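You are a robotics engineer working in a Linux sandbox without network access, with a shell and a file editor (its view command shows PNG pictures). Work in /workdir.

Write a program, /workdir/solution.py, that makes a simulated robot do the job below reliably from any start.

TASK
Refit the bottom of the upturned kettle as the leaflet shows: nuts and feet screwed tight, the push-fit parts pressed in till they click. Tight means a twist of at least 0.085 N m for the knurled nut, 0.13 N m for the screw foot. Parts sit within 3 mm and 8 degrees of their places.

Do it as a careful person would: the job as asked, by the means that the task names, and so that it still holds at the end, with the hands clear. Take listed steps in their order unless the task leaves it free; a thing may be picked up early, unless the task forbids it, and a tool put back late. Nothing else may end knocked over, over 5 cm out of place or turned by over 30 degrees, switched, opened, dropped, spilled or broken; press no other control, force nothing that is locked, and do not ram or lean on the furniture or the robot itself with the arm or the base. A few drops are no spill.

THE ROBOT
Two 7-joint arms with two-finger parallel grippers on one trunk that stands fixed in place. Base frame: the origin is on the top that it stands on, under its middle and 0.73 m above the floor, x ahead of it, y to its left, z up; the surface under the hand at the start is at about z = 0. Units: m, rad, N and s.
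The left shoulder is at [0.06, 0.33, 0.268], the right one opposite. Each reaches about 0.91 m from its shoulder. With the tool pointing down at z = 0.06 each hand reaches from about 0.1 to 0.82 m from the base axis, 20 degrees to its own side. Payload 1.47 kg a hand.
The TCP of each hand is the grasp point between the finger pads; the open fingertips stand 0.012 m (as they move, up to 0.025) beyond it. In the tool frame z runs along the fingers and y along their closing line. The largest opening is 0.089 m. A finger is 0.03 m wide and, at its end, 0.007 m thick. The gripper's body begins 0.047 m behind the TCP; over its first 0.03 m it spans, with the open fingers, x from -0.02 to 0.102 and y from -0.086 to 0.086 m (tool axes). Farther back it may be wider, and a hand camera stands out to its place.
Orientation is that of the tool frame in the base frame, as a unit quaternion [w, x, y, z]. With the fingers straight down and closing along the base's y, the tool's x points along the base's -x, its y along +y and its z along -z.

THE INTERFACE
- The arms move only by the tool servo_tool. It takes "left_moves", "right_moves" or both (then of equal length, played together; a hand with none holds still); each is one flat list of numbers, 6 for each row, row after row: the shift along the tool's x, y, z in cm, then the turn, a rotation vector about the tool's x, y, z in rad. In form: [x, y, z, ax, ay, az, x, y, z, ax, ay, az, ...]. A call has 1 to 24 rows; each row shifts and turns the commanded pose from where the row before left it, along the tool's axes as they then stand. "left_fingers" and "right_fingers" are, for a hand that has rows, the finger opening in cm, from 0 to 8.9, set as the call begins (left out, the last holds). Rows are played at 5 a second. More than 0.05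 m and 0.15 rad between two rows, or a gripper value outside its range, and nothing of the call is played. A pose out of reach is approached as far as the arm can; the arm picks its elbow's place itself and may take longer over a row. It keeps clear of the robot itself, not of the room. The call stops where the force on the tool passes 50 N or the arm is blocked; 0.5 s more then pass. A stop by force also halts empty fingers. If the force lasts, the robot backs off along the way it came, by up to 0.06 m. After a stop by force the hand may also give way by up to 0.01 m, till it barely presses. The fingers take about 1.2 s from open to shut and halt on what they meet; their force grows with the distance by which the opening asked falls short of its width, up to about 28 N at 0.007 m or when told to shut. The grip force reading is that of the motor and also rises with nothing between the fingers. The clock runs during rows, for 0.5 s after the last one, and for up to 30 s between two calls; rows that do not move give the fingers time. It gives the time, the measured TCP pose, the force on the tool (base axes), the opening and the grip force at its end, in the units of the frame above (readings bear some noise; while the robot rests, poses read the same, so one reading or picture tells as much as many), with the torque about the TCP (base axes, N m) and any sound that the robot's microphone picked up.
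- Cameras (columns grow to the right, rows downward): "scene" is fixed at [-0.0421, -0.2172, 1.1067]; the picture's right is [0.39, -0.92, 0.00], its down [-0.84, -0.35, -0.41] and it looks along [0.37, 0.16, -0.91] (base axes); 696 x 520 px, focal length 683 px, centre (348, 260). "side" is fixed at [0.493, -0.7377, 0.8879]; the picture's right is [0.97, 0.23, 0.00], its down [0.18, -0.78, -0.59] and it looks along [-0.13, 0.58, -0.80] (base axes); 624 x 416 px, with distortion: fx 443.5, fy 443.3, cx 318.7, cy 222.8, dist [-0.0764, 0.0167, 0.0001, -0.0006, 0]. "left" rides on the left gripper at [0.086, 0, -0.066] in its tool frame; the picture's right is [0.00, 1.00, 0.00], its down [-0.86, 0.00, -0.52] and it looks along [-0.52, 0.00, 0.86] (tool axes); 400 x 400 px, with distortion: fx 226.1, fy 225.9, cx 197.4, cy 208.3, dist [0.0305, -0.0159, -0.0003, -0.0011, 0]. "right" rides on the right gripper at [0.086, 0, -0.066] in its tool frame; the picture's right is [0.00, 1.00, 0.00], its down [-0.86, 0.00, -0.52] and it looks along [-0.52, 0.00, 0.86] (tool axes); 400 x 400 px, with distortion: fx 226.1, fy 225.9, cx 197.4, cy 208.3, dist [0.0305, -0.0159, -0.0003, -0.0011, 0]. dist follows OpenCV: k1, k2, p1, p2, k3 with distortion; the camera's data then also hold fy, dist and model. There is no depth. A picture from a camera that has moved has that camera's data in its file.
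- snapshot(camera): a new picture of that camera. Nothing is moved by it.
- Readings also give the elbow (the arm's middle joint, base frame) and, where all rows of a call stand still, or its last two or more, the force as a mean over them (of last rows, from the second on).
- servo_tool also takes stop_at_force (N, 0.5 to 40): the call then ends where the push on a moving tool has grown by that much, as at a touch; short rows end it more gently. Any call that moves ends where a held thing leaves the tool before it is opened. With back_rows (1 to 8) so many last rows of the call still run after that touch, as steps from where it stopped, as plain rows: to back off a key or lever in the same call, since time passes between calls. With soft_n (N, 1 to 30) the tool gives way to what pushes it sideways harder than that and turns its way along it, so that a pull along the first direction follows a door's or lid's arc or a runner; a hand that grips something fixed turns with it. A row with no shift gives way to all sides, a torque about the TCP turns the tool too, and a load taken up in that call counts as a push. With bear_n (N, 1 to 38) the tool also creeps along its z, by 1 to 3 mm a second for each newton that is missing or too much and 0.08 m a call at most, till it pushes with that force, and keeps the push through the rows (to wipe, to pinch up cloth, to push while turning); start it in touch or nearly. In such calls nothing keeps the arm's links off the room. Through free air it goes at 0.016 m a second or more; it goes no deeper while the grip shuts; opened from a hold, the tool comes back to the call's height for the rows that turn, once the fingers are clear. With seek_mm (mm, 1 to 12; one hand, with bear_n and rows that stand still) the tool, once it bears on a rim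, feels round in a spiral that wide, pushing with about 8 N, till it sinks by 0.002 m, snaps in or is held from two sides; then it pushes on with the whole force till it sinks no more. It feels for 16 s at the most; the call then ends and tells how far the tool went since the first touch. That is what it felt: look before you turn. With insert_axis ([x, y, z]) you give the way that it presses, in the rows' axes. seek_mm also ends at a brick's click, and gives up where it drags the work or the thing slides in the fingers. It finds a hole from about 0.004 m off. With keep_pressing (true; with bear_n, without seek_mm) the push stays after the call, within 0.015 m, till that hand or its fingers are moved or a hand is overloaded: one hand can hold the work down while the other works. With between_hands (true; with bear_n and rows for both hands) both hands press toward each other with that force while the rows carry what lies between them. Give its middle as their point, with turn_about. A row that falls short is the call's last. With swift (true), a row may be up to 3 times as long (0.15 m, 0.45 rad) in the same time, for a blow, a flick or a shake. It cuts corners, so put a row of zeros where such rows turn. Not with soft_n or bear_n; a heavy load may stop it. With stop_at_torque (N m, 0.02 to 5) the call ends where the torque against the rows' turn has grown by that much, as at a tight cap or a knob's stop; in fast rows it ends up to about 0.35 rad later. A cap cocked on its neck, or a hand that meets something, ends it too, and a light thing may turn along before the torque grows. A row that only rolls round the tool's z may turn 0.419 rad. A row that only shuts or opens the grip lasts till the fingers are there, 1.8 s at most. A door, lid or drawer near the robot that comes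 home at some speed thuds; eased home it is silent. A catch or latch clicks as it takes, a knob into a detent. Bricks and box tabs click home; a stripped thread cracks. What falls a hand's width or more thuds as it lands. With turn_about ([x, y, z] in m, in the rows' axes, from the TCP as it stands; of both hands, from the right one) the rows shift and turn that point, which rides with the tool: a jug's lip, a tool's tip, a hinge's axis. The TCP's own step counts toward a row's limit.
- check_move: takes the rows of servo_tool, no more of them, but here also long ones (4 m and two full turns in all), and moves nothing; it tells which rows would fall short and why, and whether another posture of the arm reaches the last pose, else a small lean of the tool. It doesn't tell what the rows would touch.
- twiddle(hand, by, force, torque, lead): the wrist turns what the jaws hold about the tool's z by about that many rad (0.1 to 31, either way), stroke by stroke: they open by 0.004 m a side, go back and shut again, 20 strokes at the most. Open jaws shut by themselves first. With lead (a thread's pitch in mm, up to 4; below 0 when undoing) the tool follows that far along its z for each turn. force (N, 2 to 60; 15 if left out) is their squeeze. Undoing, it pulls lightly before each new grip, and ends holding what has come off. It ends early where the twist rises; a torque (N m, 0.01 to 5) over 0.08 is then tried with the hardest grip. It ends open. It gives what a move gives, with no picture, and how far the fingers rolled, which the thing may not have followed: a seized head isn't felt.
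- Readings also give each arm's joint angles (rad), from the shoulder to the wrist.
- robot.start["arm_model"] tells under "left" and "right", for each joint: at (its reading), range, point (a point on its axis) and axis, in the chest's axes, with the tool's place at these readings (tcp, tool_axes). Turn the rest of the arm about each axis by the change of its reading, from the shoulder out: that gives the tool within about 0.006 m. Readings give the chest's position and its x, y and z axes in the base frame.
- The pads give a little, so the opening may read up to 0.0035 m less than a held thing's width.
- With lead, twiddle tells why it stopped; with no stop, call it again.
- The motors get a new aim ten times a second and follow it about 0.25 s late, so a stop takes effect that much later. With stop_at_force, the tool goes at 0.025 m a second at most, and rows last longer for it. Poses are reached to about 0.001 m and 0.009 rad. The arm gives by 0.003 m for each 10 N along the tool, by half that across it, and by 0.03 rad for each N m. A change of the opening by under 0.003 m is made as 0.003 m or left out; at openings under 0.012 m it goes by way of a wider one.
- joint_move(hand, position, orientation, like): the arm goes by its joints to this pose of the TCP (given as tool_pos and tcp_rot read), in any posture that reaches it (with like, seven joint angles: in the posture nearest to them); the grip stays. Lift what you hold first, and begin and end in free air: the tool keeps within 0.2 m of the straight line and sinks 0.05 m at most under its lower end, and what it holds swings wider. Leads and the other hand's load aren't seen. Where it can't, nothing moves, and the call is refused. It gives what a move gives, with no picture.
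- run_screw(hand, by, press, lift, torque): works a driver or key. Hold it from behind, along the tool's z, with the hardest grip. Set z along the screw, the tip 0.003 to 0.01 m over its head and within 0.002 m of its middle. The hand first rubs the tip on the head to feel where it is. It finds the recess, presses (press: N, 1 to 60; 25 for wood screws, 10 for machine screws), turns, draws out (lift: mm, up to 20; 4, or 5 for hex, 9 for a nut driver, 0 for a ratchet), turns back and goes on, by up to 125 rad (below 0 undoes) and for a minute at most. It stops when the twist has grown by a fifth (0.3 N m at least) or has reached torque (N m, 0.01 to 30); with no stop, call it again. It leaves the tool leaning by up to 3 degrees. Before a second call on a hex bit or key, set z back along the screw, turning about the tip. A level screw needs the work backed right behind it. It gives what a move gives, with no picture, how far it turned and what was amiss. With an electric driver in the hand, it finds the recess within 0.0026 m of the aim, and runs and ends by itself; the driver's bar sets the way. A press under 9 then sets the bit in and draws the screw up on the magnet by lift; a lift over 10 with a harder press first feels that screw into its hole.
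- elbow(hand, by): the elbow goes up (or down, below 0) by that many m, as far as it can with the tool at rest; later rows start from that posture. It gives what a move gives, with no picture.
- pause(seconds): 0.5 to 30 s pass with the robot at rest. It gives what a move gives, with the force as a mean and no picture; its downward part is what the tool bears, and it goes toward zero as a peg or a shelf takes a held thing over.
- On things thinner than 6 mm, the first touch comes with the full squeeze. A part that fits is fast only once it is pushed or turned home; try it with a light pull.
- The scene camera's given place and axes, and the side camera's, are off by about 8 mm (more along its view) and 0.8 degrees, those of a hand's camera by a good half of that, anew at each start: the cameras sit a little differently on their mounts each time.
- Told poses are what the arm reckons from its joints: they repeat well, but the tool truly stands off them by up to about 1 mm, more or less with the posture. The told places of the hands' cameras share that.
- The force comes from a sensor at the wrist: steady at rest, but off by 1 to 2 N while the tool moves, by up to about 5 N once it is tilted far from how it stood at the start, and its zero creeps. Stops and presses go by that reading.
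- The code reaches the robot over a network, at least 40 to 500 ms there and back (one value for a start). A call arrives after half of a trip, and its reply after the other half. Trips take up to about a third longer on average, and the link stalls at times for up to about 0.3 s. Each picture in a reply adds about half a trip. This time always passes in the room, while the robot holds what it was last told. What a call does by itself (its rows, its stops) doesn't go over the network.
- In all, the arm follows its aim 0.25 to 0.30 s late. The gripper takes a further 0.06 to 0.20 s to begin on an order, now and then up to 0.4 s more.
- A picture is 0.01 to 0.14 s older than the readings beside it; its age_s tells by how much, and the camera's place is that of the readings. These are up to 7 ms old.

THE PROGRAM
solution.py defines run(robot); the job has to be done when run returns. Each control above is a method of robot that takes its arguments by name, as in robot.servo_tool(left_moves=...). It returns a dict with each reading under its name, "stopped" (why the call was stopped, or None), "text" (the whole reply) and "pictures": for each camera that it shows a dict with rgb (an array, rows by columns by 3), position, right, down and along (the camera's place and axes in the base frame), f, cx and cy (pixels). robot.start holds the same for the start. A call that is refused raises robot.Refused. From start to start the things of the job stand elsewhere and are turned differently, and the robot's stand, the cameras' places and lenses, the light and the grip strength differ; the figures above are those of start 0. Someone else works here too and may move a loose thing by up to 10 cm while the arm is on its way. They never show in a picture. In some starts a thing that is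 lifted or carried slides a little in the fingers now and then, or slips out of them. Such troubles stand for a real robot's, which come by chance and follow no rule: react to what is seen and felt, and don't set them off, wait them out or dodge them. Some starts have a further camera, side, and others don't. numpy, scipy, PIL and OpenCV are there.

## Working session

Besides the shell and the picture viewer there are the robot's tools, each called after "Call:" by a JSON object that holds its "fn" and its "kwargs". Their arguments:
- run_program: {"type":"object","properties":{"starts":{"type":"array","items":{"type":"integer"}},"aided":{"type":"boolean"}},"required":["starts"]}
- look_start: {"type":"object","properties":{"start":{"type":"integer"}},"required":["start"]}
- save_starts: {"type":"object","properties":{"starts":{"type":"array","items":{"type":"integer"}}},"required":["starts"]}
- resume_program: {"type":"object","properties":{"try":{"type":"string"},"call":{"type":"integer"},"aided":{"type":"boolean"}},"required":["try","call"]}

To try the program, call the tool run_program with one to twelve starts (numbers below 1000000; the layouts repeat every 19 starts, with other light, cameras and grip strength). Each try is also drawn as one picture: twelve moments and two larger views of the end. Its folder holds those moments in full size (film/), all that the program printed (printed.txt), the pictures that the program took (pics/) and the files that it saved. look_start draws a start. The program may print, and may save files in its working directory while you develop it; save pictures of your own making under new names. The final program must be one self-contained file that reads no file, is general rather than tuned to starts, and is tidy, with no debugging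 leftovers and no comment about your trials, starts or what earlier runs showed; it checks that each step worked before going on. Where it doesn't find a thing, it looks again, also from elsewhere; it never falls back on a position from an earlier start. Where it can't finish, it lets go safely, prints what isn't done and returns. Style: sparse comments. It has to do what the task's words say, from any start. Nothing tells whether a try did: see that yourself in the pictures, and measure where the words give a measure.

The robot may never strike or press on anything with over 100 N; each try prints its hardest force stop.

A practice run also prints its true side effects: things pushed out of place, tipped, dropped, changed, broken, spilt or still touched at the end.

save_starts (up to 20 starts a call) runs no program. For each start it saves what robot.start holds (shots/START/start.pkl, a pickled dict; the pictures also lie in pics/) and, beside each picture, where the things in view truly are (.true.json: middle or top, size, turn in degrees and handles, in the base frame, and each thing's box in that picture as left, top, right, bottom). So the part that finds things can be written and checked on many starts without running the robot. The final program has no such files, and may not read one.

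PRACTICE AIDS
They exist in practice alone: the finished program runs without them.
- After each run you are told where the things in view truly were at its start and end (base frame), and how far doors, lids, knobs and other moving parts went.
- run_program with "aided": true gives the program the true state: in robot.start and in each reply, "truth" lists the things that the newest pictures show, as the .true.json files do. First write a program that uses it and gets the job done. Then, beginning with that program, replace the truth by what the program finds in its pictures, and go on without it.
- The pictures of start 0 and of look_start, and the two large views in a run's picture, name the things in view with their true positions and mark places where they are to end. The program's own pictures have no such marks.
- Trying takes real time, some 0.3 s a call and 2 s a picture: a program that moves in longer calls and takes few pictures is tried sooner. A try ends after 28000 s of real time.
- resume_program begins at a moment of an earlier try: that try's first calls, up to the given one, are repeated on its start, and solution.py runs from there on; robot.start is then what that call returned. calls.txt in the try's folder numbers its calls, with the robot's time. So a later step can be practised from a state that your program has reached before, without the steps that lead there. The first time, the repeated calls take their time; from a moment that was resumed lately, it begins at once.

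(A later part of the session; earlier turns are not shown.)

Call:
{"fn": "run_program", "kwargs": {"starts": [203,204,205,206,207,208,209,210,211,212,213,214]}}

```text
start 203: the program ran to its end; ended at 1989 s after 1328 calls; force stops 0; side effects: none; picture: runs/077_start203/film.png
truly, at the start (base frame, m): thermal cut-out middle [0.43, 0.288, 0.007], turned -137.0 degrees; kettle control middle [0.533, 0.172, 0.015], turned 103.0 degrees; ceramic spacer middle [0.671, -0.12, 0.007], turned -24.0 degrees; ceramic spacer middle [0.167, 0.035, 0.007], turned -172.0 degrees; steam pipe middle [0.16, 0.094, 0.013], turned -103.0 degrees; coupler seal middle [0.307, -0.163, 0.006], turned 180.0 degrees; bottom cover middle [0.539, -0.401, 0.022], turned 53.0 degrees; knurled nut middle [0.547, 0.038, 0.006], turned 89.0 degrees; knurled nut middle [0.493, 0.098, 0.006], turned 47.0 degrees; red link middle [0.442, 0.173, 0.006], turned -68.0 degrees; blue link middle [0.253, 0.221, 0.006], turned 128.0 degrees; pilot light middle [0.646, -0.057, 0.006], turned 71.0 degrees; switch arm middle [0.359, -0.233, 0.005], turned -24.0 degrees; switch paddle middle [0.462, 0.051, 0.006], turned 1.0 degrees; screw foot middle [0.125, -0.174, 0.007], turned 177.0 degrees; screw foot middle [0.185, -0.294, 0.007], turned 85.0 degrees
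truly, at the end (base frame, m): thermal cut-out middle [0.455, -0.069, 0.161], turned 177.0 degrees; kettle control middle [0.454, -0.069, 0.182], turned 90.0 degrees; ceramic spacer middle [0.421, -0.068, 0.161], turned -29.0 degrees; coupler seal middle [0.455, -0.069, 0.177], turned 110.0 degrees; bottom cover middle [0.455, -0.068, 0.177], turned -91.0 degrees; knurled nut middle [0.42, -0.068, 0.177], turned 43.0 degrees; knurled nut middle [0.49, -0.069, 0.177], turned 96.0 degrees; red link middle [0.441, -0.039, 0.166], turned 89.0 degrees; blue link middle [0.471, -0.039, 0.166], turned 89.0 degrees; pilot light middle [0.476, -0.1, 0.166], turned 0.0 degrees; switch arm middle [0.454, -0.133, 0.167], turned -91.0 degrees; switch paddle middle [0.454, -0.159, 0.179], turned -1.0 degrees; screw foot middle [0.456, -0.008, 0.197], turned -175.0 degrees; screw foot middle [0.508, -0.1, 0.197], turned 102.0 degrees; screw foot middle [0.402, -0.099, 0.197], turned 2.0 degrees; vent cap middle [0.426, -0.101, 0.193], turned -64.0 degrees
Setback: stopped (left hand): the held thing left the tool; the commanded pose is now the measured one
Setback: the blue link slipped out
Tightened to (N m): knurled nut 0.16, knurled nut 0.20, screw foot 0.24, screw foot 0.34, screw foot 0.26
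All parts are fitted.

start 204: the program ran to its end; ended at 2613 s after 1402 calls; force stops 0; side effects: none; picture: runs/077_start204/film.png
truly, at the start (base frame, m): thermal cut-out middle [0.542, 0.242, 0.007], turned 29.0 degrees; kettle control middle [0.415, 0.12, 0.015], turned 57.0 degrees; ceramic spacer middle [0.548, -0.078, 0.007], turned -73.0 degrees; ceramic spacer middle [0.6, -0.188, 0.007], turned -110.0 degrees; steam pipe middle [0.345, 0.166, 0.013], turned -102.0 degrees; coupler seal middle [0.214, -0.042, 0.006], turned -25.0 degrees; bottom cover middle [0.283, -0.444, 0.022], turned 151.0 degrees; knurled nut middle [0.451, 0.272, 0.006], turned -164.0 degrees; knurled nut middle [0.343, 0.315, 0.006], turned 43.0 degrees; red link middle [0.514, 0.121, 0.006], turned -45.0 degrees; blue link middle [0.228, 0.367, 0.006], turned 13.0 degrees; pilot light middle [0.401, 0.056, 0.006], turned -38.0 degrees; switch arm middle [0.392, -0.277, 0.005], turned -32.0 degrees; switch paddle middle [0.191, 0.034, 0.006], turned 159.0 degrees; screw foot middle [0.262, -0.102, 0.007], turned -175.0 degrees; screw foot middle [0.529, -0.032, 0.007], turned 27.0 degrees
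truly, at the end (base frame, m): kettle control middle [0.404, -0.071, 0.182], turned 90.0 degrees; steam pipe middle [0.384, -0.103, 0.167], turned -115.0 degrees; coupler seal middle [0.405, -0.072, 0.177], turned 48.0 degrees; bottom cover middle [0.406, -0.071, 0.177], turned -90.0 degrees; knurled nut middle [0.37, -0.072, 0.177], turned 178.0 degrees; knurled nut middle [0.44, -0.072, 0.177], turned -45.0 degrees; red link middle [0.39, -0.042, 0.166], turned 91.0 degrees; blue link middle [0.42, -0.042, 0.166], turned 91.0 degrees; pilot light middle [0.426, -0.103, 0.167], turned -53.0 degrees; switch arm middle [0.405, -0.136, 0.167], turned -90.0 degrees; switch paddle middle [0.404, -0.162, 0.179], turned -90.0 degrees; screw foot middle [0.458, -0.103, 0.197], turned 91.0 degrees; screw foot middle [0.405, -0.011, 0.197], turned 97.0 degrees; screw foot middle [0.352, -0.102, 0.197], turned 16.0 degrees; vent cap middle [0.377, -0.104, 0.193], turned -65.0 degrees
Setback: stopped (left hand): the arm was blocked (forearm on something outside); the commanded pose is now the measured one
Setback: the screw foot has slid in the fingers
Setback: the switch paddle does not go onto its seat
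Tightened to (N m): knurled nut 0.20, knurled nut 0.14, screw foot 0.28, screw foot 0.27, screw foot 0.27
All parts are fitted.

start 205: the program ran to its end; ended at 2237 s after 1545 calls; force stops 0; side effects: none; picture: runs/077_start205/film.png
truly, at the start (base frame, m): thermal cut-out middle [0.542, 0.269, 0.007], turned 100.0 degrees; kettle control middle [0.489, 0.092, 0.015], turned 110.0 degrees; ceramic spacer middle [0.354, 0.355, 0.007], turned -163.0 degrees; ceramic spacer middle [0.589, -0.178, 0.007], turned -105.0 degrees; steam pipe middle [0.386, 0.386, 0.013], turned -156.0 degrees; coupler seal middle [0.203, -0.276, 0.006], turned -75.0 degrees; bottom cover middle [0.477, -0.369, 0.022], turned 62.0 degrees; knurled nut middle [0.573, -0.097, 0.006], turned -89.0 degrees; knurled nut middle [0.304, 0.253, 0.006], turned 142.0 degrees; red link middle [0.227, 0.019, 0.006], turned 4.0 degrees; blue link middle [0.556, 0.159, 0.006], turned 111.0 degrees; pilot light middle [0.311, -0.1, 0.006], turned -20.0 degrees; switch arm middle [0.152, 0.075, 0.005], turned -148.0 degrees; switch paddle middle [0.566, 0.064, 0.006], turned -126.0 degrees; screw foot middle [0.259, -0.278, 0.007], turned -152.0 degrees; screw foot middle [0.633, -0.198, 0.007], turned -107.0 degrees
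truly, at the end (base frame, m): thermal cut-out middle [0.455, -0.07, 0.161], turned 89.0 degrees; kettle control middle [0.456, -0.069, 0.182], turned 90.0 degrees; ceramic spacer middle [0.49, -0.07, 0.161], turned -171.0 degrees; ceramic spacer middle [0.421, -0.07, 0.161], turned -117.0 degrees; steam pipe middle [0.435, -0.101, 0.167], turned 115.0 degrees; coupler seal middle [0.456, -0.069, 0.177], turned -75.0 degrees; bottom cover middle [0.456, -0.07, 0.177], turned -90.0 degrees; knurled nut middle [0.49, -0.07, 0.177], turned 130.0 degrees; red link middle [0.44, -0.04, 0.166], turned -88.0 degrees; blue link middle [0.47, -0.04, 0.166], turned 92.0 degrees; pilot light middle [0.476, -0.101, 0.166], turned 39.0 degrees; switch arm middle [0.455, -0.134, 0.167], turned -90.0 degrees; switch paddle middle [0.455, -0.16, 0.179], turned 92.0 degrees; screw foot middle [0.455, -0.009, 0.197], turned -124.0 degrees; screw foot middle [0.402, -0.1, 0.197], turned -100.0 degrees; screw foot middle [0.508, -0.101, 0.197], turned -88.0 degrees
Setback: the ceramic spacer stays too high
Setback: the ceramic spacer stays too high
Setback: the ceramic spacer stays too high
Tightened to (N m): knurled nut 0.17, knurled nut 0.22, screw foot 0.24, screw foot 0.24, screw foot 0.26
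All parts are fitted.

start 206: the program ran to its end; ended at 2026 s after 1289 calls; force stops 0; side effects: none; picture: runs/077_start206/film.png
truly, at the start (base frame, m): thermal cut-out middle [0.633, -0.035, 0.007], turned -3.0 degrees; kettle control middle [0.51, 0.181, 0.015], turned 2.0 degrees; ceramic spacer middle [0.601, -0.204, 0.007], turned 136.0 degrees; ceramic spacer middle [0.337, 0.384, 0.007], turned 79.0 degrees; steam pipe middle [0.241, 0.124, 0.013], turned -115.0 degrees; coupler seal middle [0.204, -0.326, 0.006], turned -67.0 degrees; bottom cover middle [0.5, -0.36, 0.022], turned 19.0 degrees; knurled nut middle [0.586, 0.009, 0.006], turned 171.0 degrees; knurled nut middle [0.442, 0.187, 0.006], turned -133.0 degrees; red link middle [0.316, -0.137, 0.006], turned -67.0 degrees; blue link middle [0.177, 0.035, 0.006], turned 32.0 degrees; pilot light middle [0.215, -0.072, 0.006], turned 96.0 degrees; switch arm middle [0.524, 0.079, 0.005], turned 49.0 degrees; switch paddle middle [0.294, -0.08, 0.006], turned -143.0 degrees; screw foot middle [0.319, 0.036, 0.007], turned -34.0 degrees; screw foot middle [0.291, -0.039, 0.007], turned 7.0 degrees
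truly, at the end (base frame, m): thermal cut-out middle [0.455, -0.069, 0.161], turned -29.0 degrees; kettle control middle [0.455, -0.068, 0.182], turned -90.0 degrees; ceramic spacer middle [0.489, -0.069, 0.161], turned -122.0 degrees; steam pipe middle [0.434, -0.099, 0.167], turned 153.0 degrees; coupler seal middle [0.455, -0.068, 0.177], turned -128.0 degrees; bottom cover middle [0.455, -0.068, 0.177], turned -90.0 degrees; knurled nut middle [0.42, -0.068, 0.177], turned 165.0 degrees; knurled nut middle [0.49, -0.069, 0.177], turned -131.0 degrees; red link middle [0.44, -0.039, 0.166], turned 90.0 degrees; blue link middle [0.47, -0.039, 0.166], turned 90.0 degrees; pilot light middle [0.476, -0.1, 0.166], turned 30.0 degrees; switch arm middle [0.455, -0.133, 0.167], turned -90.0 degrees; switch paddle middle [0.455, -0.159, 0.179], turned 179.0 degrees; screw foot middle [0.402, -0.099, 0.197], turned -83.0 degrees; screw foot middle [0.507, -0.099, 0.197], turned -11.0 degrees; screw foot middle [0.455, -0.008, 0.197], turned -36.0 degrees
Tightened to (N m): knurled nut 0.19, knurled nut 0.20, screw foot 0.24, screw foot 0.25, screw foot 0.22
All parts are fitted.

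start 207: the program ran to its end; ended at 2014 s after 1281 calls; force stops 0; side effects: none; picture: runs/077_start207/film.png
truly, at the start (base frame, m): thermal cut-out middle [0.334, 0.282, 0.007], turned 59.0 degrees; kettle control middle [0.48, 0.2, 0.015], turned -73.0 degrees; ceramic spacer middle [0.279, -0.011, 0.007], turned 40.0 degrees; ceramic spacer middle [0.37, 0.075, 0.007], turned -6.0 degrees; steam pipe middle [0.406, 0.111, 0.013], turned -140.0 degrees; coupler seal middle [0.186, 0.031, 0.006], turned -148.0 degrees; bottom cover middle [0.565, -0.362, 0.022], turned -110.0 degrees; knurled nut middle [0.234, 0.14, 0.006], turned -69.0 degrees; knurled nut middle [0.47, 0.04, 0.006], turned 95.0 degrees; red link middle [0.238, -0.055, 0.006], turned -29.0 degrees; blue link middle [0.33, 0.081, 0.011], turned -164.0 degrees; pilot light middle [0.524, -0.032, 0.006], turned 10.0 degrees; switch arm middle [0.241, 0.067, 0.005], turned -83.0 degrees; switch paddle middle [0.172, -0.33, 0.006], turned 84.0 degrees; screw foot middle [0.28, -0.323, 0.007], turned 15.0 degrees; screw foot middle [0.333, -0.378, 0.007], turned 116.0 degrees
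truly, at the end (base frame, m): thermal cut-out middle [0.407, -0.121, 0.161], turned 6.0 degrees; kettle control middle [0.406, -0.121, 0.182], turned -91.0 degrees; ceramic spacer middle [0.442, -0.121, 0.161], turned -7.0 degrees; steam pipe middle [0.386, -0.151, 0.167], turned -171.0 degrees; coupler seal middle [0.407, -0.12, 0.177], turned -106.0 degrees; bottom cover middle [0.407, -0.12, 0.177], turned -91.0 degrees; knurled nut middle [0.372, -0.12, 0.177], turned -107.0 degrees; red link middle [0.392, -0.09, 0.166], turned -91.0 degrees; blue link middle [0.422, -0.09, 0.166], turned 89.0 degrees; pilot light middle [0.427, -0.152, 0.166], turned -50.0 degrees; switch arm middle [0.406, -0.184, 0.167], turned -90.0 degrees; switch paddle middle [0.406, -0.21, 0.179], turned 179.0 degrees; screw foot middle [0.354, -0.15, 0.197], turned 23.0 degrees; screw foot middle [0.459, -0.151, 0.197], turned 152.0 degrees; screw foot middle [0.408, -0.059, 0.197], turned 104.0 degrees; vent cap middle [0.378, -0.153, 0.193], turned -15.0 degrees
Tightened to (N m): knurled nut 0.17, knurled nut 0.20, screw foot 0.22, screw foot 0.29, screw foot 0.25
All parts are fitted.

start 208: the program ran to its end; ended at 2367 s after 1308 calls; force stops 0; side effects: none; picture: runs/077_start208/film.png
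truly, at the start (base frame, m): thermal cut-out middle [0.406, 0.147, 0.007], turned 57.0 degrees; kettle control middle [0.392, 0.22, 0.015], turned -77.0 degrees; ceramic spacer middle [0.082, -0.04, 0.007], turned -26.0 degrees; ceramic spacer middle [0.446, 0.288, 0.007], turned 104.0 degrees; steam pipe middle [0.474, 0.234, 0.013], turned -63.0 degrees; coupler seal middle [0.148, -0.107, 0.006], turned 155.0 degrees; bottom cover middle [0.462, -0.34, 0.022], turned 4.0 degrees; knurled nut middle [0.398, 0.069, 0.006], turned -70.0 degrees; red link middle [0.312, 0.291, 0.006], turned 41.0 degrees; blue link middle [0.271, 0.401, 0.006], turned -22.0 degrees; pilot light middle [0.22, 0.028, 0.006], turned 120.0 degrees; switch arm middle [0.508, -0.071, 0.005], turned -123.0 degrees; switch paddle middle [0.209, -0.171, 0.006], turned 30.0 degrees; screw foot middle [0.307, -0.416, 0.007], turned 1.0 degrees; screw foot middle [0.247, -0.264, 0.007], turned 55.0 degrees; screw foot middle [0.294, -0.295, 0.007], turned 97.0 degrees
truly, at the end (base frame, m): thermal cut-out middle [0.355, -0.068, 0.161], turned 34.0 degrees; kettle control middle [0.355, -0.068, 0.182], turned -90.0 degrees; ceramic spacer middle [0.32, -0.069, 0.161], turned -3.0 degrees; steam pipe middle [0.334, -0.099, 0.167], turned -108.0 degrees; coupler seal middle [0.356, -0.068, 0.177], turned -108.0 degrees; bottom cover middle [0.355, -0.068, 0.177], turned -90.0 degrees; red link middle [0.34, -0.038, 0.166], turned 91.0 degrees; blue link middle [0.37, -0.038, 0.166], turned -89.0 degrees; pilot light middle [0.376, -0.099, 0.166], turned -177.0 degrees; switch arm middle [0.355, -0.132, 0.167], turned -90.0 degrees; switch paddle middle [0.355, -0.158, 0.179], turned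 91.0 degrees; screw foot middle [0.355, -0.007, 0.197], turned 172.0 degrees; screw foot middle [0.302, -0.099, 0.197], turned 67.0 degrees; screw foot middle [0.408, -0.099, 0.197], turned 106.0 degrees; vent cap middle [0.327, -0.101, 0.193], turned 16.0 degrees
Setback: the fingers did not close on the ceramic spacer
Tightened to (N m): knurled nut 0.20, knurled nut 0.16, screw foot 0.29, screw foot 0.27, screw foot 0.22
All parts are fitted.

start 209: the program ran to its end; ended at 2056 s after 1405 calls; force stops 0; side effects: none; picture: runs/077_start209/film.png
truly, at the start (base frame, m): thermal cut-out middle [0.341, 0.034, 0.007], turned 96.0 degrees; kettle control middle [0.505, 0.136, 0.015], turned -36.0 degrees; ceramic spacer middle [0.23, 0.23, 0.007], turned 144.0 degrees; ceramic spacer middle [0.296, -0.007, 0.007], turned 106.0 degrees; steam pipe middle [0.4, 0.036, 0.013], turned -5.0 degrees; coupler seal middle [0.18, -0.408, 0.006], turned -16.0 degrees; bottom cover middle [0.434, -0.388, 0.022], turned 106.0 degrees; knurled nut middle [0.601, -0.087, 0.006], turned -82.0 degrees; knurled nut middle [0.229, 0.173, 0.006], turned 2.0 degrees; red link middle [0.459, 0.261, 0.006], turned 6.0 degrees; blue link middle [0.329, 0.298, 0.006], turned 57.0 degrees; pilot light middle [0.111, -0.103, 0.006], turned 177.0 degrees; switch arm middle [0.394, 0.155, 0.005], turned -126.0 degrees; switch paddle middle [0.14, 0.134, 0.006], turned 155.0 degrees; screw foot middle [0.442, 0.061, 0.007], turned 136.0 degrees; screw foot middle [0.546, -0.153, 0.007], turned -35.0 degrees
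truly, at the end (base frame, m): thermal cut-out middle [0.405, -0.12, 0.161], turned 80.0 degrees; kettle control middle [0.405, -0.119, 0.182], turned -90.0 degrees; ceramic spacer middle [0.44, -0.119, 0.161], turned 97.0 degrees; ceramic spacer middle [0.37, -0.119, 0.161], turned 28.0 degrees; steam pipe middle [0.384, -0.15, 0.167], turned -21.0 degrees; coupler seal middle [0.406, -0.118, 0.177], turned 88.0 degrees; bottom cover middle [0.405, -0.119, 0.177], turned -90.0 degrees; knurled nut middle [0.44, -0.12, 0.177], turned -3.0 degrees; red link middle [0.39, -0.089, 0.166], turned -90.0 degrees; blue link middle [0.42, -0.089, 0.166], turned -90.0 degrees; pilot light middle [0.426, -0.15, 0.166], turned 141.0 degrees; switch arm middle [0.404, -0.183, 0.167], turned -91.0 degrees; switch paddle middle [0.404, -0.209, 0.179], turned -1.0 degrees; screw foot middle [0.405, -0.058, 0.197], turned 83.0 degrees; screw foot middle [0.352, -0.149, 0.197], turned -98.0 degrees; screw foot middle [0.457, -0.15, 0.197], turned 38.0 degrees
Tightened to (N m): knurled nut 0.16, knurled nut 0.17, screw foot 0.28, screw foot 0.22, screw foot 0.23
All parts are fitted.

start 210: the program ran to its end; ended at 1920 s after 1282 calls; force stops 0; side effects: none; picture: runs/077_start210/film.png
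truly, at the start (base frame, m): thermal cut-out middle [0.329, 0.056, 0.007], turned -116.0 degrees; kettle control middle [0.235, -0.04, 0.015], turned 13.0 degrees; ceramic spacer middle [0.345, -0.171, 0.007], turned 134.0 degrees; ceramic spacer middle [0.584, 0.151, 0.007], turned 122.0 degrees; steam pipe middle [0.45, 0.311, 0.013], turned 107.0 degrees; coupler seal middle [0.447, -0.314, 0.006], turned 5.0 degrees; bottom cover middle [0.587, -0.366, 0.022], turned 95.0 degrees; knurled nut middle [0.225, 0.189, 0.006], turned 165.0 degrees; knurled nut middle [0.573, 0.031, 0.006], turned -173.0 degrees; red link middle [0.498, 0.327, 0.006], turned 116.0 degrees; blue link middle [0.514, 0.128, 0.006], turned -5.0 degrees; pilot light middle [0.488, 0.217, 0.006], turned -3.0 degrees; switch arm middle [0.198, -0.188, 0.005], turned 157.0 degrees; switch paddle middle [0.275, 0.187, 0.006], turned 45.0 degrees; screw foot middle [0.287, -0.154, 0.007], turned 42.0 degrees; screw foot middle [0.39, -0.247, 0.007], turned 59.0 degrees
truly, at the end (base frame, m): thermal cut-out middle [0.455, -0.069, 0.161], turned -118.0 degrees; kettle control middle [0.454, -0.068, 0.182], turned 90.0 degrees; steam pipe middle [0.434, -0.1, 0.167], turned 62.0 degrees; coupler seal middle [0.455, -0.068, 0.177], turned 93.0 degrees; bottom cover middle [0.454, -0.068, 0.177], turned -91.0 degrees; blue link middle [0.47, -0.039, 0.166], turned -90.0 degrees; pilot light middle [0.476, -0.1, 0.166], turned -57.0 degrees; switch arm middle [0.455, -0.133, 0.167], turned -90.0 degrees; switch paddle middle [0.454, -0.159, 0.179], turned 90.0 degrees; screw foot middle [0.508, -0.1, 0.197], turned 1.0 degrees; screw foot middle [0.402, -0.099, 0.197], turned 59.0 degrees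; screw foot middle [0.456, -0.008, 0.197], turned -56.0 degrees; vent cap middle [0.426, -0.101, 0.193], turned -20.0 degrees
Setback: the pilot light slipped out
Setback: stopped (right hand): the held thing left the tool; the commanded pose is now the measured one
Setback: the bottom cover slipped out
Tightened to (N m): knurled nut 0.23, knurled nut 0.15, screw foot 0.28, screw foot 0.36, screw foot 0.23
All parts are fitted.

start 211: the program ran to its end; ended at 2157 s after 1316 calls; force stops 0; side effects: none; picture: runs/077_start211/film.png
truly, at the start (base frame, m): thermal cut-out middle [0.217, 0.266, 0.007], turned 150.0 degrees; kettle control middle [0.479, 0.293, 0.015], turned 39.0 degrees; ceramic spacer middle [0.405, 0.133, 0.007], turned 15.0 degrees; ceramic spacer middle [0.271, 0.006, 0.007], turned 71.0 degrees; steam pipe middle [0.471, 0.116, 0.013], turned 29.0 degrees; coupler seal middle [0.253, -0.189, 0.006], turned -175.0 degrees; bottom cover middle [0.393, -0.265, 0.022], turned -86.0 degrees; knurled nut middle [0.522, 0.128, 0.006], turned 44.0 degrees; knurled nut middle [0.38, 0.236, 0.006], turned 44.0 degrees; red link middle [0.355, 0.386, 0.006], turned 26.0 degrees; blue link middle [0.275, 0.068, 0.006], turned 147.0 degrees; pilot light middle [0.071, 0.033, 0.006], turned 21.0 degrees; switch arm middle [0.243, -0.054, 0.005], turned -145.0 degrees; switch paddle middle [0.175, 0.015, 0.006], turned -14.0 degrees; screw foot middle [0.608, 0.022, 0.007], turned 53.0 degrees; screw foot middle [0.539, -0.046, 0.007], turned -172.0 degrees
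truly, at the end (base frame, m): thermal cut-out middle [0.407, -0.021, 0.161], turned 96.0 degrees; kettle control middle [0.406, -0.021, 0.182], turned -92.0 degrees; ceramic spacer middle [0.372, -0.02, 0.161], turned 51.0 degrees; steam pipe middle [0.385, -0.051, 0.167], turned 14.0 degrees; coupler seal middle [0.407, -0.021, 0.177], turned 133.0 degrees; bottom cover middle [0.408, -0.021, 0.177], turned -91.0 degrees; knurled nut middle [0.442, -0.021, 0.177], turned 51.0 degrees; knurled nut middle [0.372, -0.02, 0.177], turned 7.0 degrees; red link middle [0.392, 0.01, 0.166], turned 90.0 degrees; blue link middle [0.422, 0.009, 0.166], turned 89.0 degrees; pilot light middle [0.427, -0.051, 0.166], turned -91.0 degrees; switch arm middle [0.406, -0.085, 0.167], turned -91.0 degrees; switch paddle middle [0.405, -0.111, 0.179], turned -2.0 degrees; screw foot middle [0.459, -0.052, 0.197], turned -14.0 degrees; screw foot middle [0.353, -0.05, 0.197], turned -140.0 degrees; screw foot middle [0.408, 0.04, 0.197], turned 20.0 degrees
Tightened to (N m): knurled nut 0.18, knurled nut 0.18, screw foot 0.21, screw foot 0.23, screw foot 0.32
All parts are fitted.

start 212: the program ran to its end; ended at 2155 s after 1391 calls; force stops 0; side effects: none; picture: runs/077_start212/film.png
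truly, at the start (base frame, m): thermal cut-out middle [0.522, 0.213, 0.007], turned 71.0 degrees; kettle control middle [0.549, 0.282, 0.015], turned 79.0 degrees; ceramic spacer middle [0.448, 0.106, 0.007], turned -97.0 degrees; ceramic spacer middle [0.553, 0.076, 0.007], turned 43.0 degrees; steam pipe middle [0.534, 0.373, 0.013], turned 126.0 degrees; coupler seal middle [0.389, -0.241, 0.006], turned -116.0 degrees; bottom cover middle [0.437, -0.379, 0.022], turned 88.0 degrees; knurled nut middle [0.265, -0.01, 0.006], turned 35.0 degrees; knurled nut middle [0.401, 0.052, 0.006], turned 171.0 degrees; red link middle [0.461, 0.272, 0.006], turned 45.0 degrees; blue link middle [0.382, -0.234, 0.017], turned 155.0 degrees; pilot light middle [0.291, 0.096, 0.006], turned -36.0 degrees; switch arm middle [0.233, 0.13, 0.005], turned 68.0 degrees; switch paddle middle [0.663, -0.119, 0.006], turned 146.0 degrees; screw foot middle [0.584, -0.033, 0.007], turned 75.0 degrees; screw foot middle [0.278, -0.179, 0.007], turned -154.0 degrees
truly, at the end (base frame, m): thermal cut-out middle [0.454, -0.069, 0.161], turned 45.0 degrees; kettle control middle [0.453, -0.069, 0.182], turned 91.0 degrees; ceramic spacer middle [0.419, -0.069, 0.161], turned -161.0 degrees; steam pipe middle [0.433, -0.1, 0.167], turned 53.0 degrees; coupler seal middle [0.454, -0.068, 0.177], turned -19.0 degrees; bottom cover middle [0.454, -0.069, 0.177], turned -89.0 degrees; knurled nut middle [0.419, -0.069, 0.177], turned 26.0 degrees; red link middle [0.438, -0.039, 0.166], turned -88.0 degrees; blue link middle [0.468, -0.039, 0.166], turned 92.0 degrees; pilot light middle [0.475, -0.1, 0.166], turned -39.0 degrees; switch arm middle [0.454, -0.133, 0.167], turned -89.0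 degrees; switch paddle middle [0.454, -0.159, 0.179], turned 0.0 degrees; screw foot middle [0.507, -0.099, 0.197], turned 38.0 degrees; screw foot middle [0.453, -0.008, 0.197], turned -128.0 degrees; screw foot middle [0.401, -0.1, 0.197], turned -84.0 degrees; vent cap middle [0.427, -0.103, 0.193], turned 84.0 degrees
Setback: stopped (left hand): the held thing left the tool; the commanded pose is now the measured one
Setback: the red link slipped out
Tightened to (N m): knurled nut 0.17, knurled nut 0.15, screw foot 0.24, screw foot 0.24, screw foot 0.23
All parts are fitted.

start 213: the program ran to its end; ended at 1927 s after 1310 calls; force stops 0; side effects: none; picture: runs/077_start213/film.png
truly, at the start (base frame, m): thermal cut-out middle [0.446, 0.204, 0.007], turned -171.0 degrees; kettle control middle [0.419, 0.126, 0.015], turned -50.0 degrees; ceramic spacer middle [0.524, -0.021, 0.007], turned 177.0 degrees; ceramic spacer middle [0.535, 0.104, 0.007], turned 134.0 degrees; steam pipe middle [0.207, 0.123, 0.013], turned -18.0 degrees; coupler seal middle [0.396, -0.196, 0.006], turned -23.0 degrees; bottom cover middle [0.635, -0.245, 0.022], turned 6.0 degrees; knurled nut middle [0.272, 0.028, 0.006], turned -108.0 degrees; knurled nut middle [0.237, 0.02, 0.006], turned -137.0 degrees; red link middle [0.501, 0.334, 0.006], turned 60.0 degrees; blue link middle [0.253, 0.093, 0.006], turned -121.0 degrees; pilot light middle [0.285, 0.322, 0.006], turned 161.0 degrees; switch arm middle [0.52, -0.209, 0.005], turned 93.0 degrees; switch paddle middle [0.185, 0.009, 0.006], turned -2.0 degrees; screw foot middle [0.29, -0.184, 0.007], turned 2.0 degrees; screw foot middle [0.244, -0.092, 0.007], turned -69.0 degrees
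truly, at the end (base frame, m): thermal cut-out middle [0.405, -0.019, 0.161], turned 163.0 degrees; kettle control middle [0.406, -0.019, 0.182], turned -91.0 degrees; ceramic spacer middle [0.44, -0.019, 0.161], turned -112.0 degrees; ceramic spacer middle [0.371, -0.019, 0.161], turned 106.0 degrees; steam pipe middle [0.384, -0.05, 0.167], turned -108.0 degrees; coupler seal middle [0.406, -0.019, 0.177], turned -49.0 degrees; bottom cover middle [0.406, -0.019, 0.177], turned -91.0 degrees; knurled nut middle [0.44, -0.019, 0.177], turned -124.0 degrees; knurled nut middle [0.37, -0.019, 0.177], turned -128.0 degrees; red link middle [0.39, 0.011, 0.166], turned 89.0 degrees; blue link middle [0.42, 0.011, 0.166], turned -91.0 degrees; pilot light middle [0.426, -0.05, 0.166], turned 49.0 degrees; switch arm middle [0.404, -0.083, 0.167], turned -90.0 degrees; switch paddle middle [0.404, -0.109, 0.179], turned -1.0 degrees; screw foot middle [0.406, 0.042, 0.197], turned -5.0 degrees; screw foot middle [0.352, -0.049, 0.197], turned -61.0 degrees
Tightened to (N m): knurled nut 0.17, knurled nut 0.18, screw foot 0.25, screw foot 0.28, screw foot 0.25
All parts are fitted.

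start 214: the program ran to its end; ended at 1933 s after 1358 calls; force stops 0; side effects: none; picture: runs/077_start214/film.png
truly, at the start (base frame, m): thermal cut-out middle [0.459, 0.178, 0.007], turned -116.0 degrees; kettle control middle [0.368, 0.099, 0.015], turned -90.0 degrees; ceramic spacer middle [0.307, 0.039, 0.007], turned 91.0 degrees; ceramic spacer middle [0.459, 0.248, 0.007], turned 99.0 degrees; steam pipe middle [0.512, 0.105, 0.013], turned 66.0 degrees; coupler seal middle [0.296, -0.028, 0.006], turned 176.0 degrees; bottom cover middle [0.573, -0.351, 0.022], turned 151.0 degrees; knurled nut middle [0.573, 0.042, 0.006], turned -142.0 degrees; knurled nut middle [0.557, 0.229, 0.006], turned -116.0 degrees; red link middle [0.542, 0.153, 0.006], turned 151.0 degrees; blue link middle [0.273, 0.268, 0.006], turned -29.0 degrees; pilot light middle [0.392, 0.212, 0.006], turned 40.0 degrees; switch arm middle [0.394, 0.342, 0.005], turned -14.0 degrees; switch paddle middle [0.263, -0.112, 0.006], turned 126.0 degrees; screw foot middle [0.261, 0.077, 0.007], turned 70.0 degrees; screw foot middle [0.409, -0.234, 0.007], turned 2.0 degrees
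truly, at the end (base frame, m): kettle control middle [0.454, -0.019, 0.182], turned -90.0 degrees; ceramic spacer middle [0.419, -0.019, 0.161], turned 97.0 degrees; steam pipe middle [0.433, -0.05, 0.167], turned -9.0 degrees; coupler seal middle [0.455, -0.019, 0.177], turned 134.0 degrees; bottom cover middle [0.454, -0.018, 0.177], turned -90.0 degrees; knurled nut middle [0.419, -0.019, 0.177], turned 114.0 degrees; red link middle [0.439, 0.011, 0.166], turned -90.0 degrees; blue link middle [0.469, 0.011, 0.166], turned -90.0 degrees; pilot light middle [0.476, -0.05, 0.166], turned -34.0 degrees; switch arm middle [0.454, -0.083, 0.167], turned -91.0 degrees; switch paddle middle [0.454, -0.109, 0.179], turned -91.0 degrees; screw foot middle [0.401, -0.05, 0.197], turned 41.0 degrees; screw foot middle [0.507, -0.049, 0.197], turned -46.0 degrees; screw foot middle [0.454, 0.042, 0.197], turned 26.0 degrees; vent cap middle [0.427, -0.051, 0.193], turned 118.0 degrees
Tightened to (N m): knurled nut 0.18, knurled nut 0.21, screw foot 0.27, screw foot 0.22, screw foot 0.24
All parts are fitted.
```

```bash
cd /workdir
cat runs/077_start204/printed.txt; grep -v "servo_tool$\|pause$\|snapshot$\|joint_move$" runs/077_start204/calls.txt | head; head -50 runs/077_start204/calls.txt | tr '\n' ';'; cat dev/src/c_move.py
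```

```text
Setback: stopped (left hand): the arm was blocked (forearm on something outside); the commanded pose is now the measured one
Setback: the screw foot has slid in the fingers
Setback: the switch paddle does not go onto its seat
Tightened to (N m): knurled nut 0.20, knurled nut 0.14, screw foot 0.28, screw foot 0.27, screw foot 0.27
All parts are fitted.
1 2.5 s joint_move;2 4.0 s pause;3 4.4 s snapshot;4 7.3 s joint_move;5 8.8 s pause;6 9.2 s snapshot;7 21.2 s joint_move;8 24.0 s joint_move;9 25.5 s pause;10 25.9 s snapshot;11 31.2 s joint_move;12 34.0 s joint_move;13 35.4 s pause;14 35.8 s snapshot;15 42.5 s joint_move;16 44.7 s joint_move;17 46.2 s pause;18 46.6 s snapshot;19 52.0 s joint_move;20 53.4 s pause;21 53.9 s snapshot;22 57.9 s joint_move;23 60.2 s joint_move;24 61.7 s pause;25 62.1 s snapshot;26 65.5 s joint_move;27 69.0 s joint_move;28 70.6 s pause;29 71.0 s snapshot;30 74.4 s joint_move;31 75.7 s joint_move;32 77.1 s pause;33 77.6 s snapshot;34 85.9 s joint_move;35 87.5 s pause;36 87.9 s snapshot;37 109.2 s servo_tool;38 112.0 s joint_move;39 114.0 s joint_move;40 115.4 s pause;41 115.9 s snapshot;42 119.9 s servo_tool;43 122.1 s servo_tool;44 123.9 s servo_tool;45 125.3 s pause;46 125.7 s snapshot;47 127.5 s servo_tool;48 130.2 s joint_move;49 131.8 s joint_move;50 133.3 s pause;

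# ---------------------------------------------------------------- moving

TABLE = (at(), shape(slab(4000, 4000, -100, 0)))
CAMERA_STAND = [
    (at(), shape(disc(104, 0, 48), disc(70, 0, 80), slab(170, 60, 72, 108, x=-2))),
    (frame((-0.005, 0, 0.09), (0, -17 * DEG, 0)), shape(slab(60, 50, 0, 900)))]
TRAVEL_GAP = 14 * MM


class Body:
    """The two arms, and what they have to keep clear of."""

    def __init__(self, robot):
        self.robot = robot
        self.arms = [Arm(name, robot.start) for name in ("left", "right")]
        self.room = list(CAMERA_STAND)
        self.random = np.random.default_rng(1)
        self.clicks = self.knocks = 0
        self.read(robot.start)

    def read(self, reply):
        self.reply = reply
        self.clicks += "snap" in str(reply.get("heard"))
        for arm in self.arms:
            w, x, y, z = reply[arm.name + "_tcp_rot"]
            arm.pose = at(*reply[arm.name + "_tool_pos"])
            arm.pose[:3, :3] = Rotation.from_quat([x, y, z, w]).as_matrix()
            arm.q = np.array(reply[arm.name + "_joint angles"])
            arm.opening = float(np.clip(reply[arm.name + "_gripper_width"], 0, 0.0889))
            arm.force = np.array(reply[arm.name + "_ft_force"])
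            arm.torque = np.array(reply[arm.name + "_torque"])

    def call(self, control, **arguments):
        self.read(getattr(self.robot, control)(**arguments))
        called(self, control, arguments)  # DEV
        return self.reply

    def other(self, arm):
        return self.arms[arm is self.arms[0]]

    def solids(self):
        return [TABLE]

    def hand_gap(self, arm, poses, opening):
        balls = np.vstack([finger_balls(opening, fine=False), palm_balls(opening), arm.load])
        return clearance(self.room + self.solids(), carry(poses, balls[:, :3]), balls[:, 3])

    def gaps(self, arm, Q, opening=None, now=False):
        """Clearance of the links and of the hand with its load; the other arm is as now, or parked."""
        opening = arm.opening if opening is None else opening
        chain = arm.chain(Q)
        links = arm.link_centres(chain)
        balls = np.vstack([finger_balls(opening, fine=False), palm_balls(opening), arm.load[::4]])
        tools = chain[:, 7] @ arm.rest
        hand = carry(tools, balls[:, :3])
        wary = arm.radii + (0.012 + 0.008 * self.knocks) * np.isin(LINKS[:, 0], (3, 4, 5))
        link_gap = np.minimum(clearance(self.room, links[:, 5:], wary[5:]), clearance(self.solids(), links[:, 5:], arm.radii[5:]))

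        other = self.other(arm)
        chain = other.chain(np.array([other.q if now or other.parking is None else other.parking]))
        theirs = np.vstack([other.link_centres(chain)[0], carry(chain[0, 7] @ other.rest, [(0, 0, -0.09), (0, 0, -0.03), *other.load[:, :3]])])
        their_radii = np.r_[other.radii, 0.115, 0.09, other.load[:, 3] + 0.01]
        mine = np.concatenate([links, hand], 1)
        radii = np.r_[arm.radii, balls[:, 3]]
        across = size(mine[:, 5:, None] - theirs) - radii[5:, None] - their_radii
        own = size(mine[:, 18:, None] - mine[:, None, :8]) - radii[18:, None] - radii[:8]
        wrist = size(hand[:, :, None] - links[:, None, 14:20]) - balls[:, 3, None] - arm.radii[14:20]
        link_gap = np.minimum(link_gap, np.minimum(across.min((1, 2)) - 0.005, own.min((1, 2)) + 0.005))
        return np.minimum(link_gap, wrist.min((1, 2)) + 0.02), self.hand_gap(arm, tools, opening)

    def postures(self, arm, goals, opening=None, follow=None):
        """For each tool pose the best posture and its cost; follow holds poses to go on to from there."""
        seeds = [arm.seeds(T) for T in goals]
        owner = np.repeat(np.arange(len(goals)), [len(s) for s in seeds])
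        Q, good = arm.solve(np.array(goals)[owner], np.vstack(seeds))
        Q, owner = Q[good], owner[good]
        best, costs = np.zeros((len(goals), 7)), np.full(len(goals), np.inf)
        if not len(Q):
            return best, costs
        cost = self.strain(arm, Q, opening)
        for poses in follow or []:
            onward, good = arm.solve(np.array(poses)[owner], Q, 5)
            good &= np.abs(onward - Q).max(1) < 0.7
            cost = np.where(good, np.maximum(cost, self.strain(arm, onward, opening)), np.inf)
        cost = cost + 0.12 * size((Q - arm.q) * (1, 1, 1, 1, 1, 1, 0.5))
        for i in np.argsort(-cost):
            best[owner[i]], costs[owner[i]] = Q[i], cost[i]
        return best, costs

    def strain(self, arm, Q, opening):
        gap = np.concatenate([self.gaps(arm, Q[i:i + 100], opening)[0] for i in range(0, len(Q), 100)])
        cost = (0.15 * Q[:, 2] ** 2 + 0.12 * Q[:, 4] ** 2 + 3 * np.maximum(np.abs(Q[:, 4]) - 2, 0) + 60 * np.maximum(0.05 - gap, 0)
                + 8 * np.maximum(0.35 - arm.slack(Q), 0) + 3 * np.maximum(0.8 - Q[:, 3], 0)
                + 4 * np.maximum(0.35 - np.abs(Q[:, 5]), 0) + 2.5 * np.maximum(np.abs(Q[:, 0] + Q[:, 2] - 0.25) - 1, 0))
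        return np.where(gap > 0.016, cost, np.inf)

    def route(self, arm, goal, wide=0):
        """Postures to pass on the way to a goal posture: the shortest way through a small road map."""
        ends = np.array([arm.q, goal])
        poses, seeds = [], []
        for q, T in zip(ends, arm.tool(ends)):
            aside = self.random.normal(0, 0.02, (4, 3))
            for step in [UP * rise for rise in (0.04, 0.1, 0.18, 0.27)] + [*(aside + UP * 0.06), -0.04 * T[:3, 2], -0.1 * T[:3, 2]]:
                poses.append(moved(T, step))
                seeds.append(q)
        for share in np.linspace(0, 1, 36):
            q = arm.q + (goal - arm.q) * share + self.random.normal(0, 0.25, 7)
            inward = self.random.uniform(-0.2, 1.3) if self.random.random() < 0.5 else q[0] + q[2]
            bearing, reach = -arm.side * inward, self.random.uniform(0.26, 0.5)
            place = arm.base + (reach * np.cos(bearing), reach * np.sin(bearing), self.random.uniform(0.28, 0.42))
            poses.append(at(*place) @ DOWN)
            seeds.append((inward - q[2], -0.3, q[2], 2.2, 0, 1.2, 0))
        Q, good = arm.solve(np.array(poses), seeds)
        Q[-36:, 6] = np.linspace(arm.q[6], goal[6], 36)
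        Q = Q[good]
        wrists = Q[self.random.integers(len(Q), size=wide)]
        wrists[:, 4:] = arm.q[4:] + (goal - arm.q)[4:] * self.random.random((wide, 3))
        Q = np.vstack([Q, wrists])
        nodes = np.vstack([ends, Q[np.minimum(*self.gaps(arm, Q, now=True)) > TRAVEL_GAP]])
        length = np.abs(nodes[:, None] - nodes).max(-1) + 0.3 * size(nodes[:, None] - nodes) + 0.7
        checked = set()
        while True:
            total, before = csgraph.dijkstra(length, indices=0, return_predecessors=True)
            if not np.isfinite(total[1]):
                return nodes[:0]
            way = [1]
            while way[0]:
                way.insert(0, before[way[0]])
            for leg in zip(way, way[1:]):
                if leg not in checked and not self.passable(arm, *nodes[list(leg)]):
                    length[leg] = np.inf
                    break
                checked.add(leg)
            else:
                return nodes[way[1:]]

    def passable(self, arm, q0, q1):
        share = np.linspace(0, 1, int(np.abs((q1 - q0) * (1, 1, 1, 1, 0.6, 0.6, 0.3)).max() / 0.035) + 4)[:, None]
        Q = q0 + (q1 - q0) * share
        path = arm.tool(Q)[:, :3, 3]
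        lower = min(path[[0, -1], 2])
        if size(path - path[0] - (path[-1] - path[0]) * share).max() > 0.15 or path[:, 2].min() < lower - np.clip(lower - 0.15, 0.006, 0.035):
            return False
        gap = np.minimum(*self.gaps(arm, Q, now=True))
        from_ends = np.minimum(gap[0] + 0.15 * size(path - path[0]), gap[-1] + 0.15 * size(path - path[-1]))
        return bool((gap > np.minimum(TRAVEL_GAP + 0.006, from_ends - 0.003)).all())

    def travel(self, arm, goal, posture=None):
        if posture is None:
            (posture,), (cost,) = self.postures(arm, [goal])
            if not np.isfinite(cost):
                raise Trouble("out of reach of the %s arm" % arm.name)
        for wide in 0, 0, 30, 60, 90, 120:
            way = self.route(arm, posture, wide)
            for q, T in zip(way, [*arm.tool(way)[:-1], goal]):
                if not self.swing(arm, q, T) or np.abs(arm.q - q).max() > 0.2:
                    break
            if apart(arm.pose, goal) < 0.005 and size(turn_of(inv(arm.pose) @ goal)) < 0.05:
                return
        raise Trouble("no free way for the %s arm" % arm.name)

    def swing(self, arm, q, pose, halvings=2):
        x, y, z, w = Rotation.from_matrix(pose[:3, :3]).as_quat().tolist()
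        try:
            reply = self.call("joint_move", hand=arm.name, position=pose[:3, 3].tolist(), orientation=[w, x, y, z], like=q.tolist())
        except self.robot.Refused:
            middle = (arm.q + q) / 2
            return halvings and self.swing(arm, middle, arm.tool(middle[None])[0], halvings - 1) and self.swing(arm, q, pose, halvings - 1)
        if reply["stopped"]:
            self.knocks += 2 if "force" in reply["stopped"] else "blocked" in reply["stopped"]
            raise (Lost if self.knocks > 3 else Trouble)(reply["stopped"])
        return True

    def slide(self, arm, goal, opening=None, step=0.02, turn=0.12, rest=0, **options):
        """A straight move of the tool from where it is."""
        change = inv(arm.pose) @ goal
        twist = turn_of(change)
        count = int(np.clip(np.ceil(max(size(change[:3, 3]) / step, size(twist) / turn)), 1, 24 - rest))
        rows = [np.r_[100 * change[:3, 3] / count @ spin(*twist * i / count)[:3, :3], twist / count] for i in range(count)]
        return self.play(arm, rows + [np.zeros(6)] * rest, opening, **options)

    def play(self, arm, rows, opening=None, **options):
        options[arm.name + "_moves"] = np.ravel(rows).astype(float).tolist()
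        if opening is not None:
            options[arm.name + "_fingers"] = float(np.clip(100 * opening, 0, 8.9))
        return self.call("servo_tool", **options)

    def nudge(self, arm, by):
        return self.play(arm, np.r_[100 * by @ arm.pose[:3, :3], 0, 0, 0])

    def fingers(self, arm, opening):
        return self.play(arm, np.zeros(6), opening)

    def settle(self, arm, goal):
        for _ in range(3):
            if apart(arm.pose, goal) < 0.45 * MM and size(turn_of(inv(arm.pose) @ goal)) < 0.012:
                break
            self.slide(arm, goal, rest=1)

    def plan_parking(self):
        Q = np.array([(inward, -0.45, 0, 1.35, 0, 2.2, 0) for inward in (0, 0.15, 0.3, 0.5)])
        for arm in self.arms:
            arm.parking = Q[np.argmax(np.minimum(np.minimum(*self.gaps(arm, Q)), 0.04))]

    def park(self, arm):
        if np.abs(arm.q - arm.parking)[:6].max() > 0.2:
            q = np.r_[arm.parking[:6], np.clip(arm.q[6], -1.5, 1.5)]
            self.travel(arm, arm.tool(q[None])[0], q)
```

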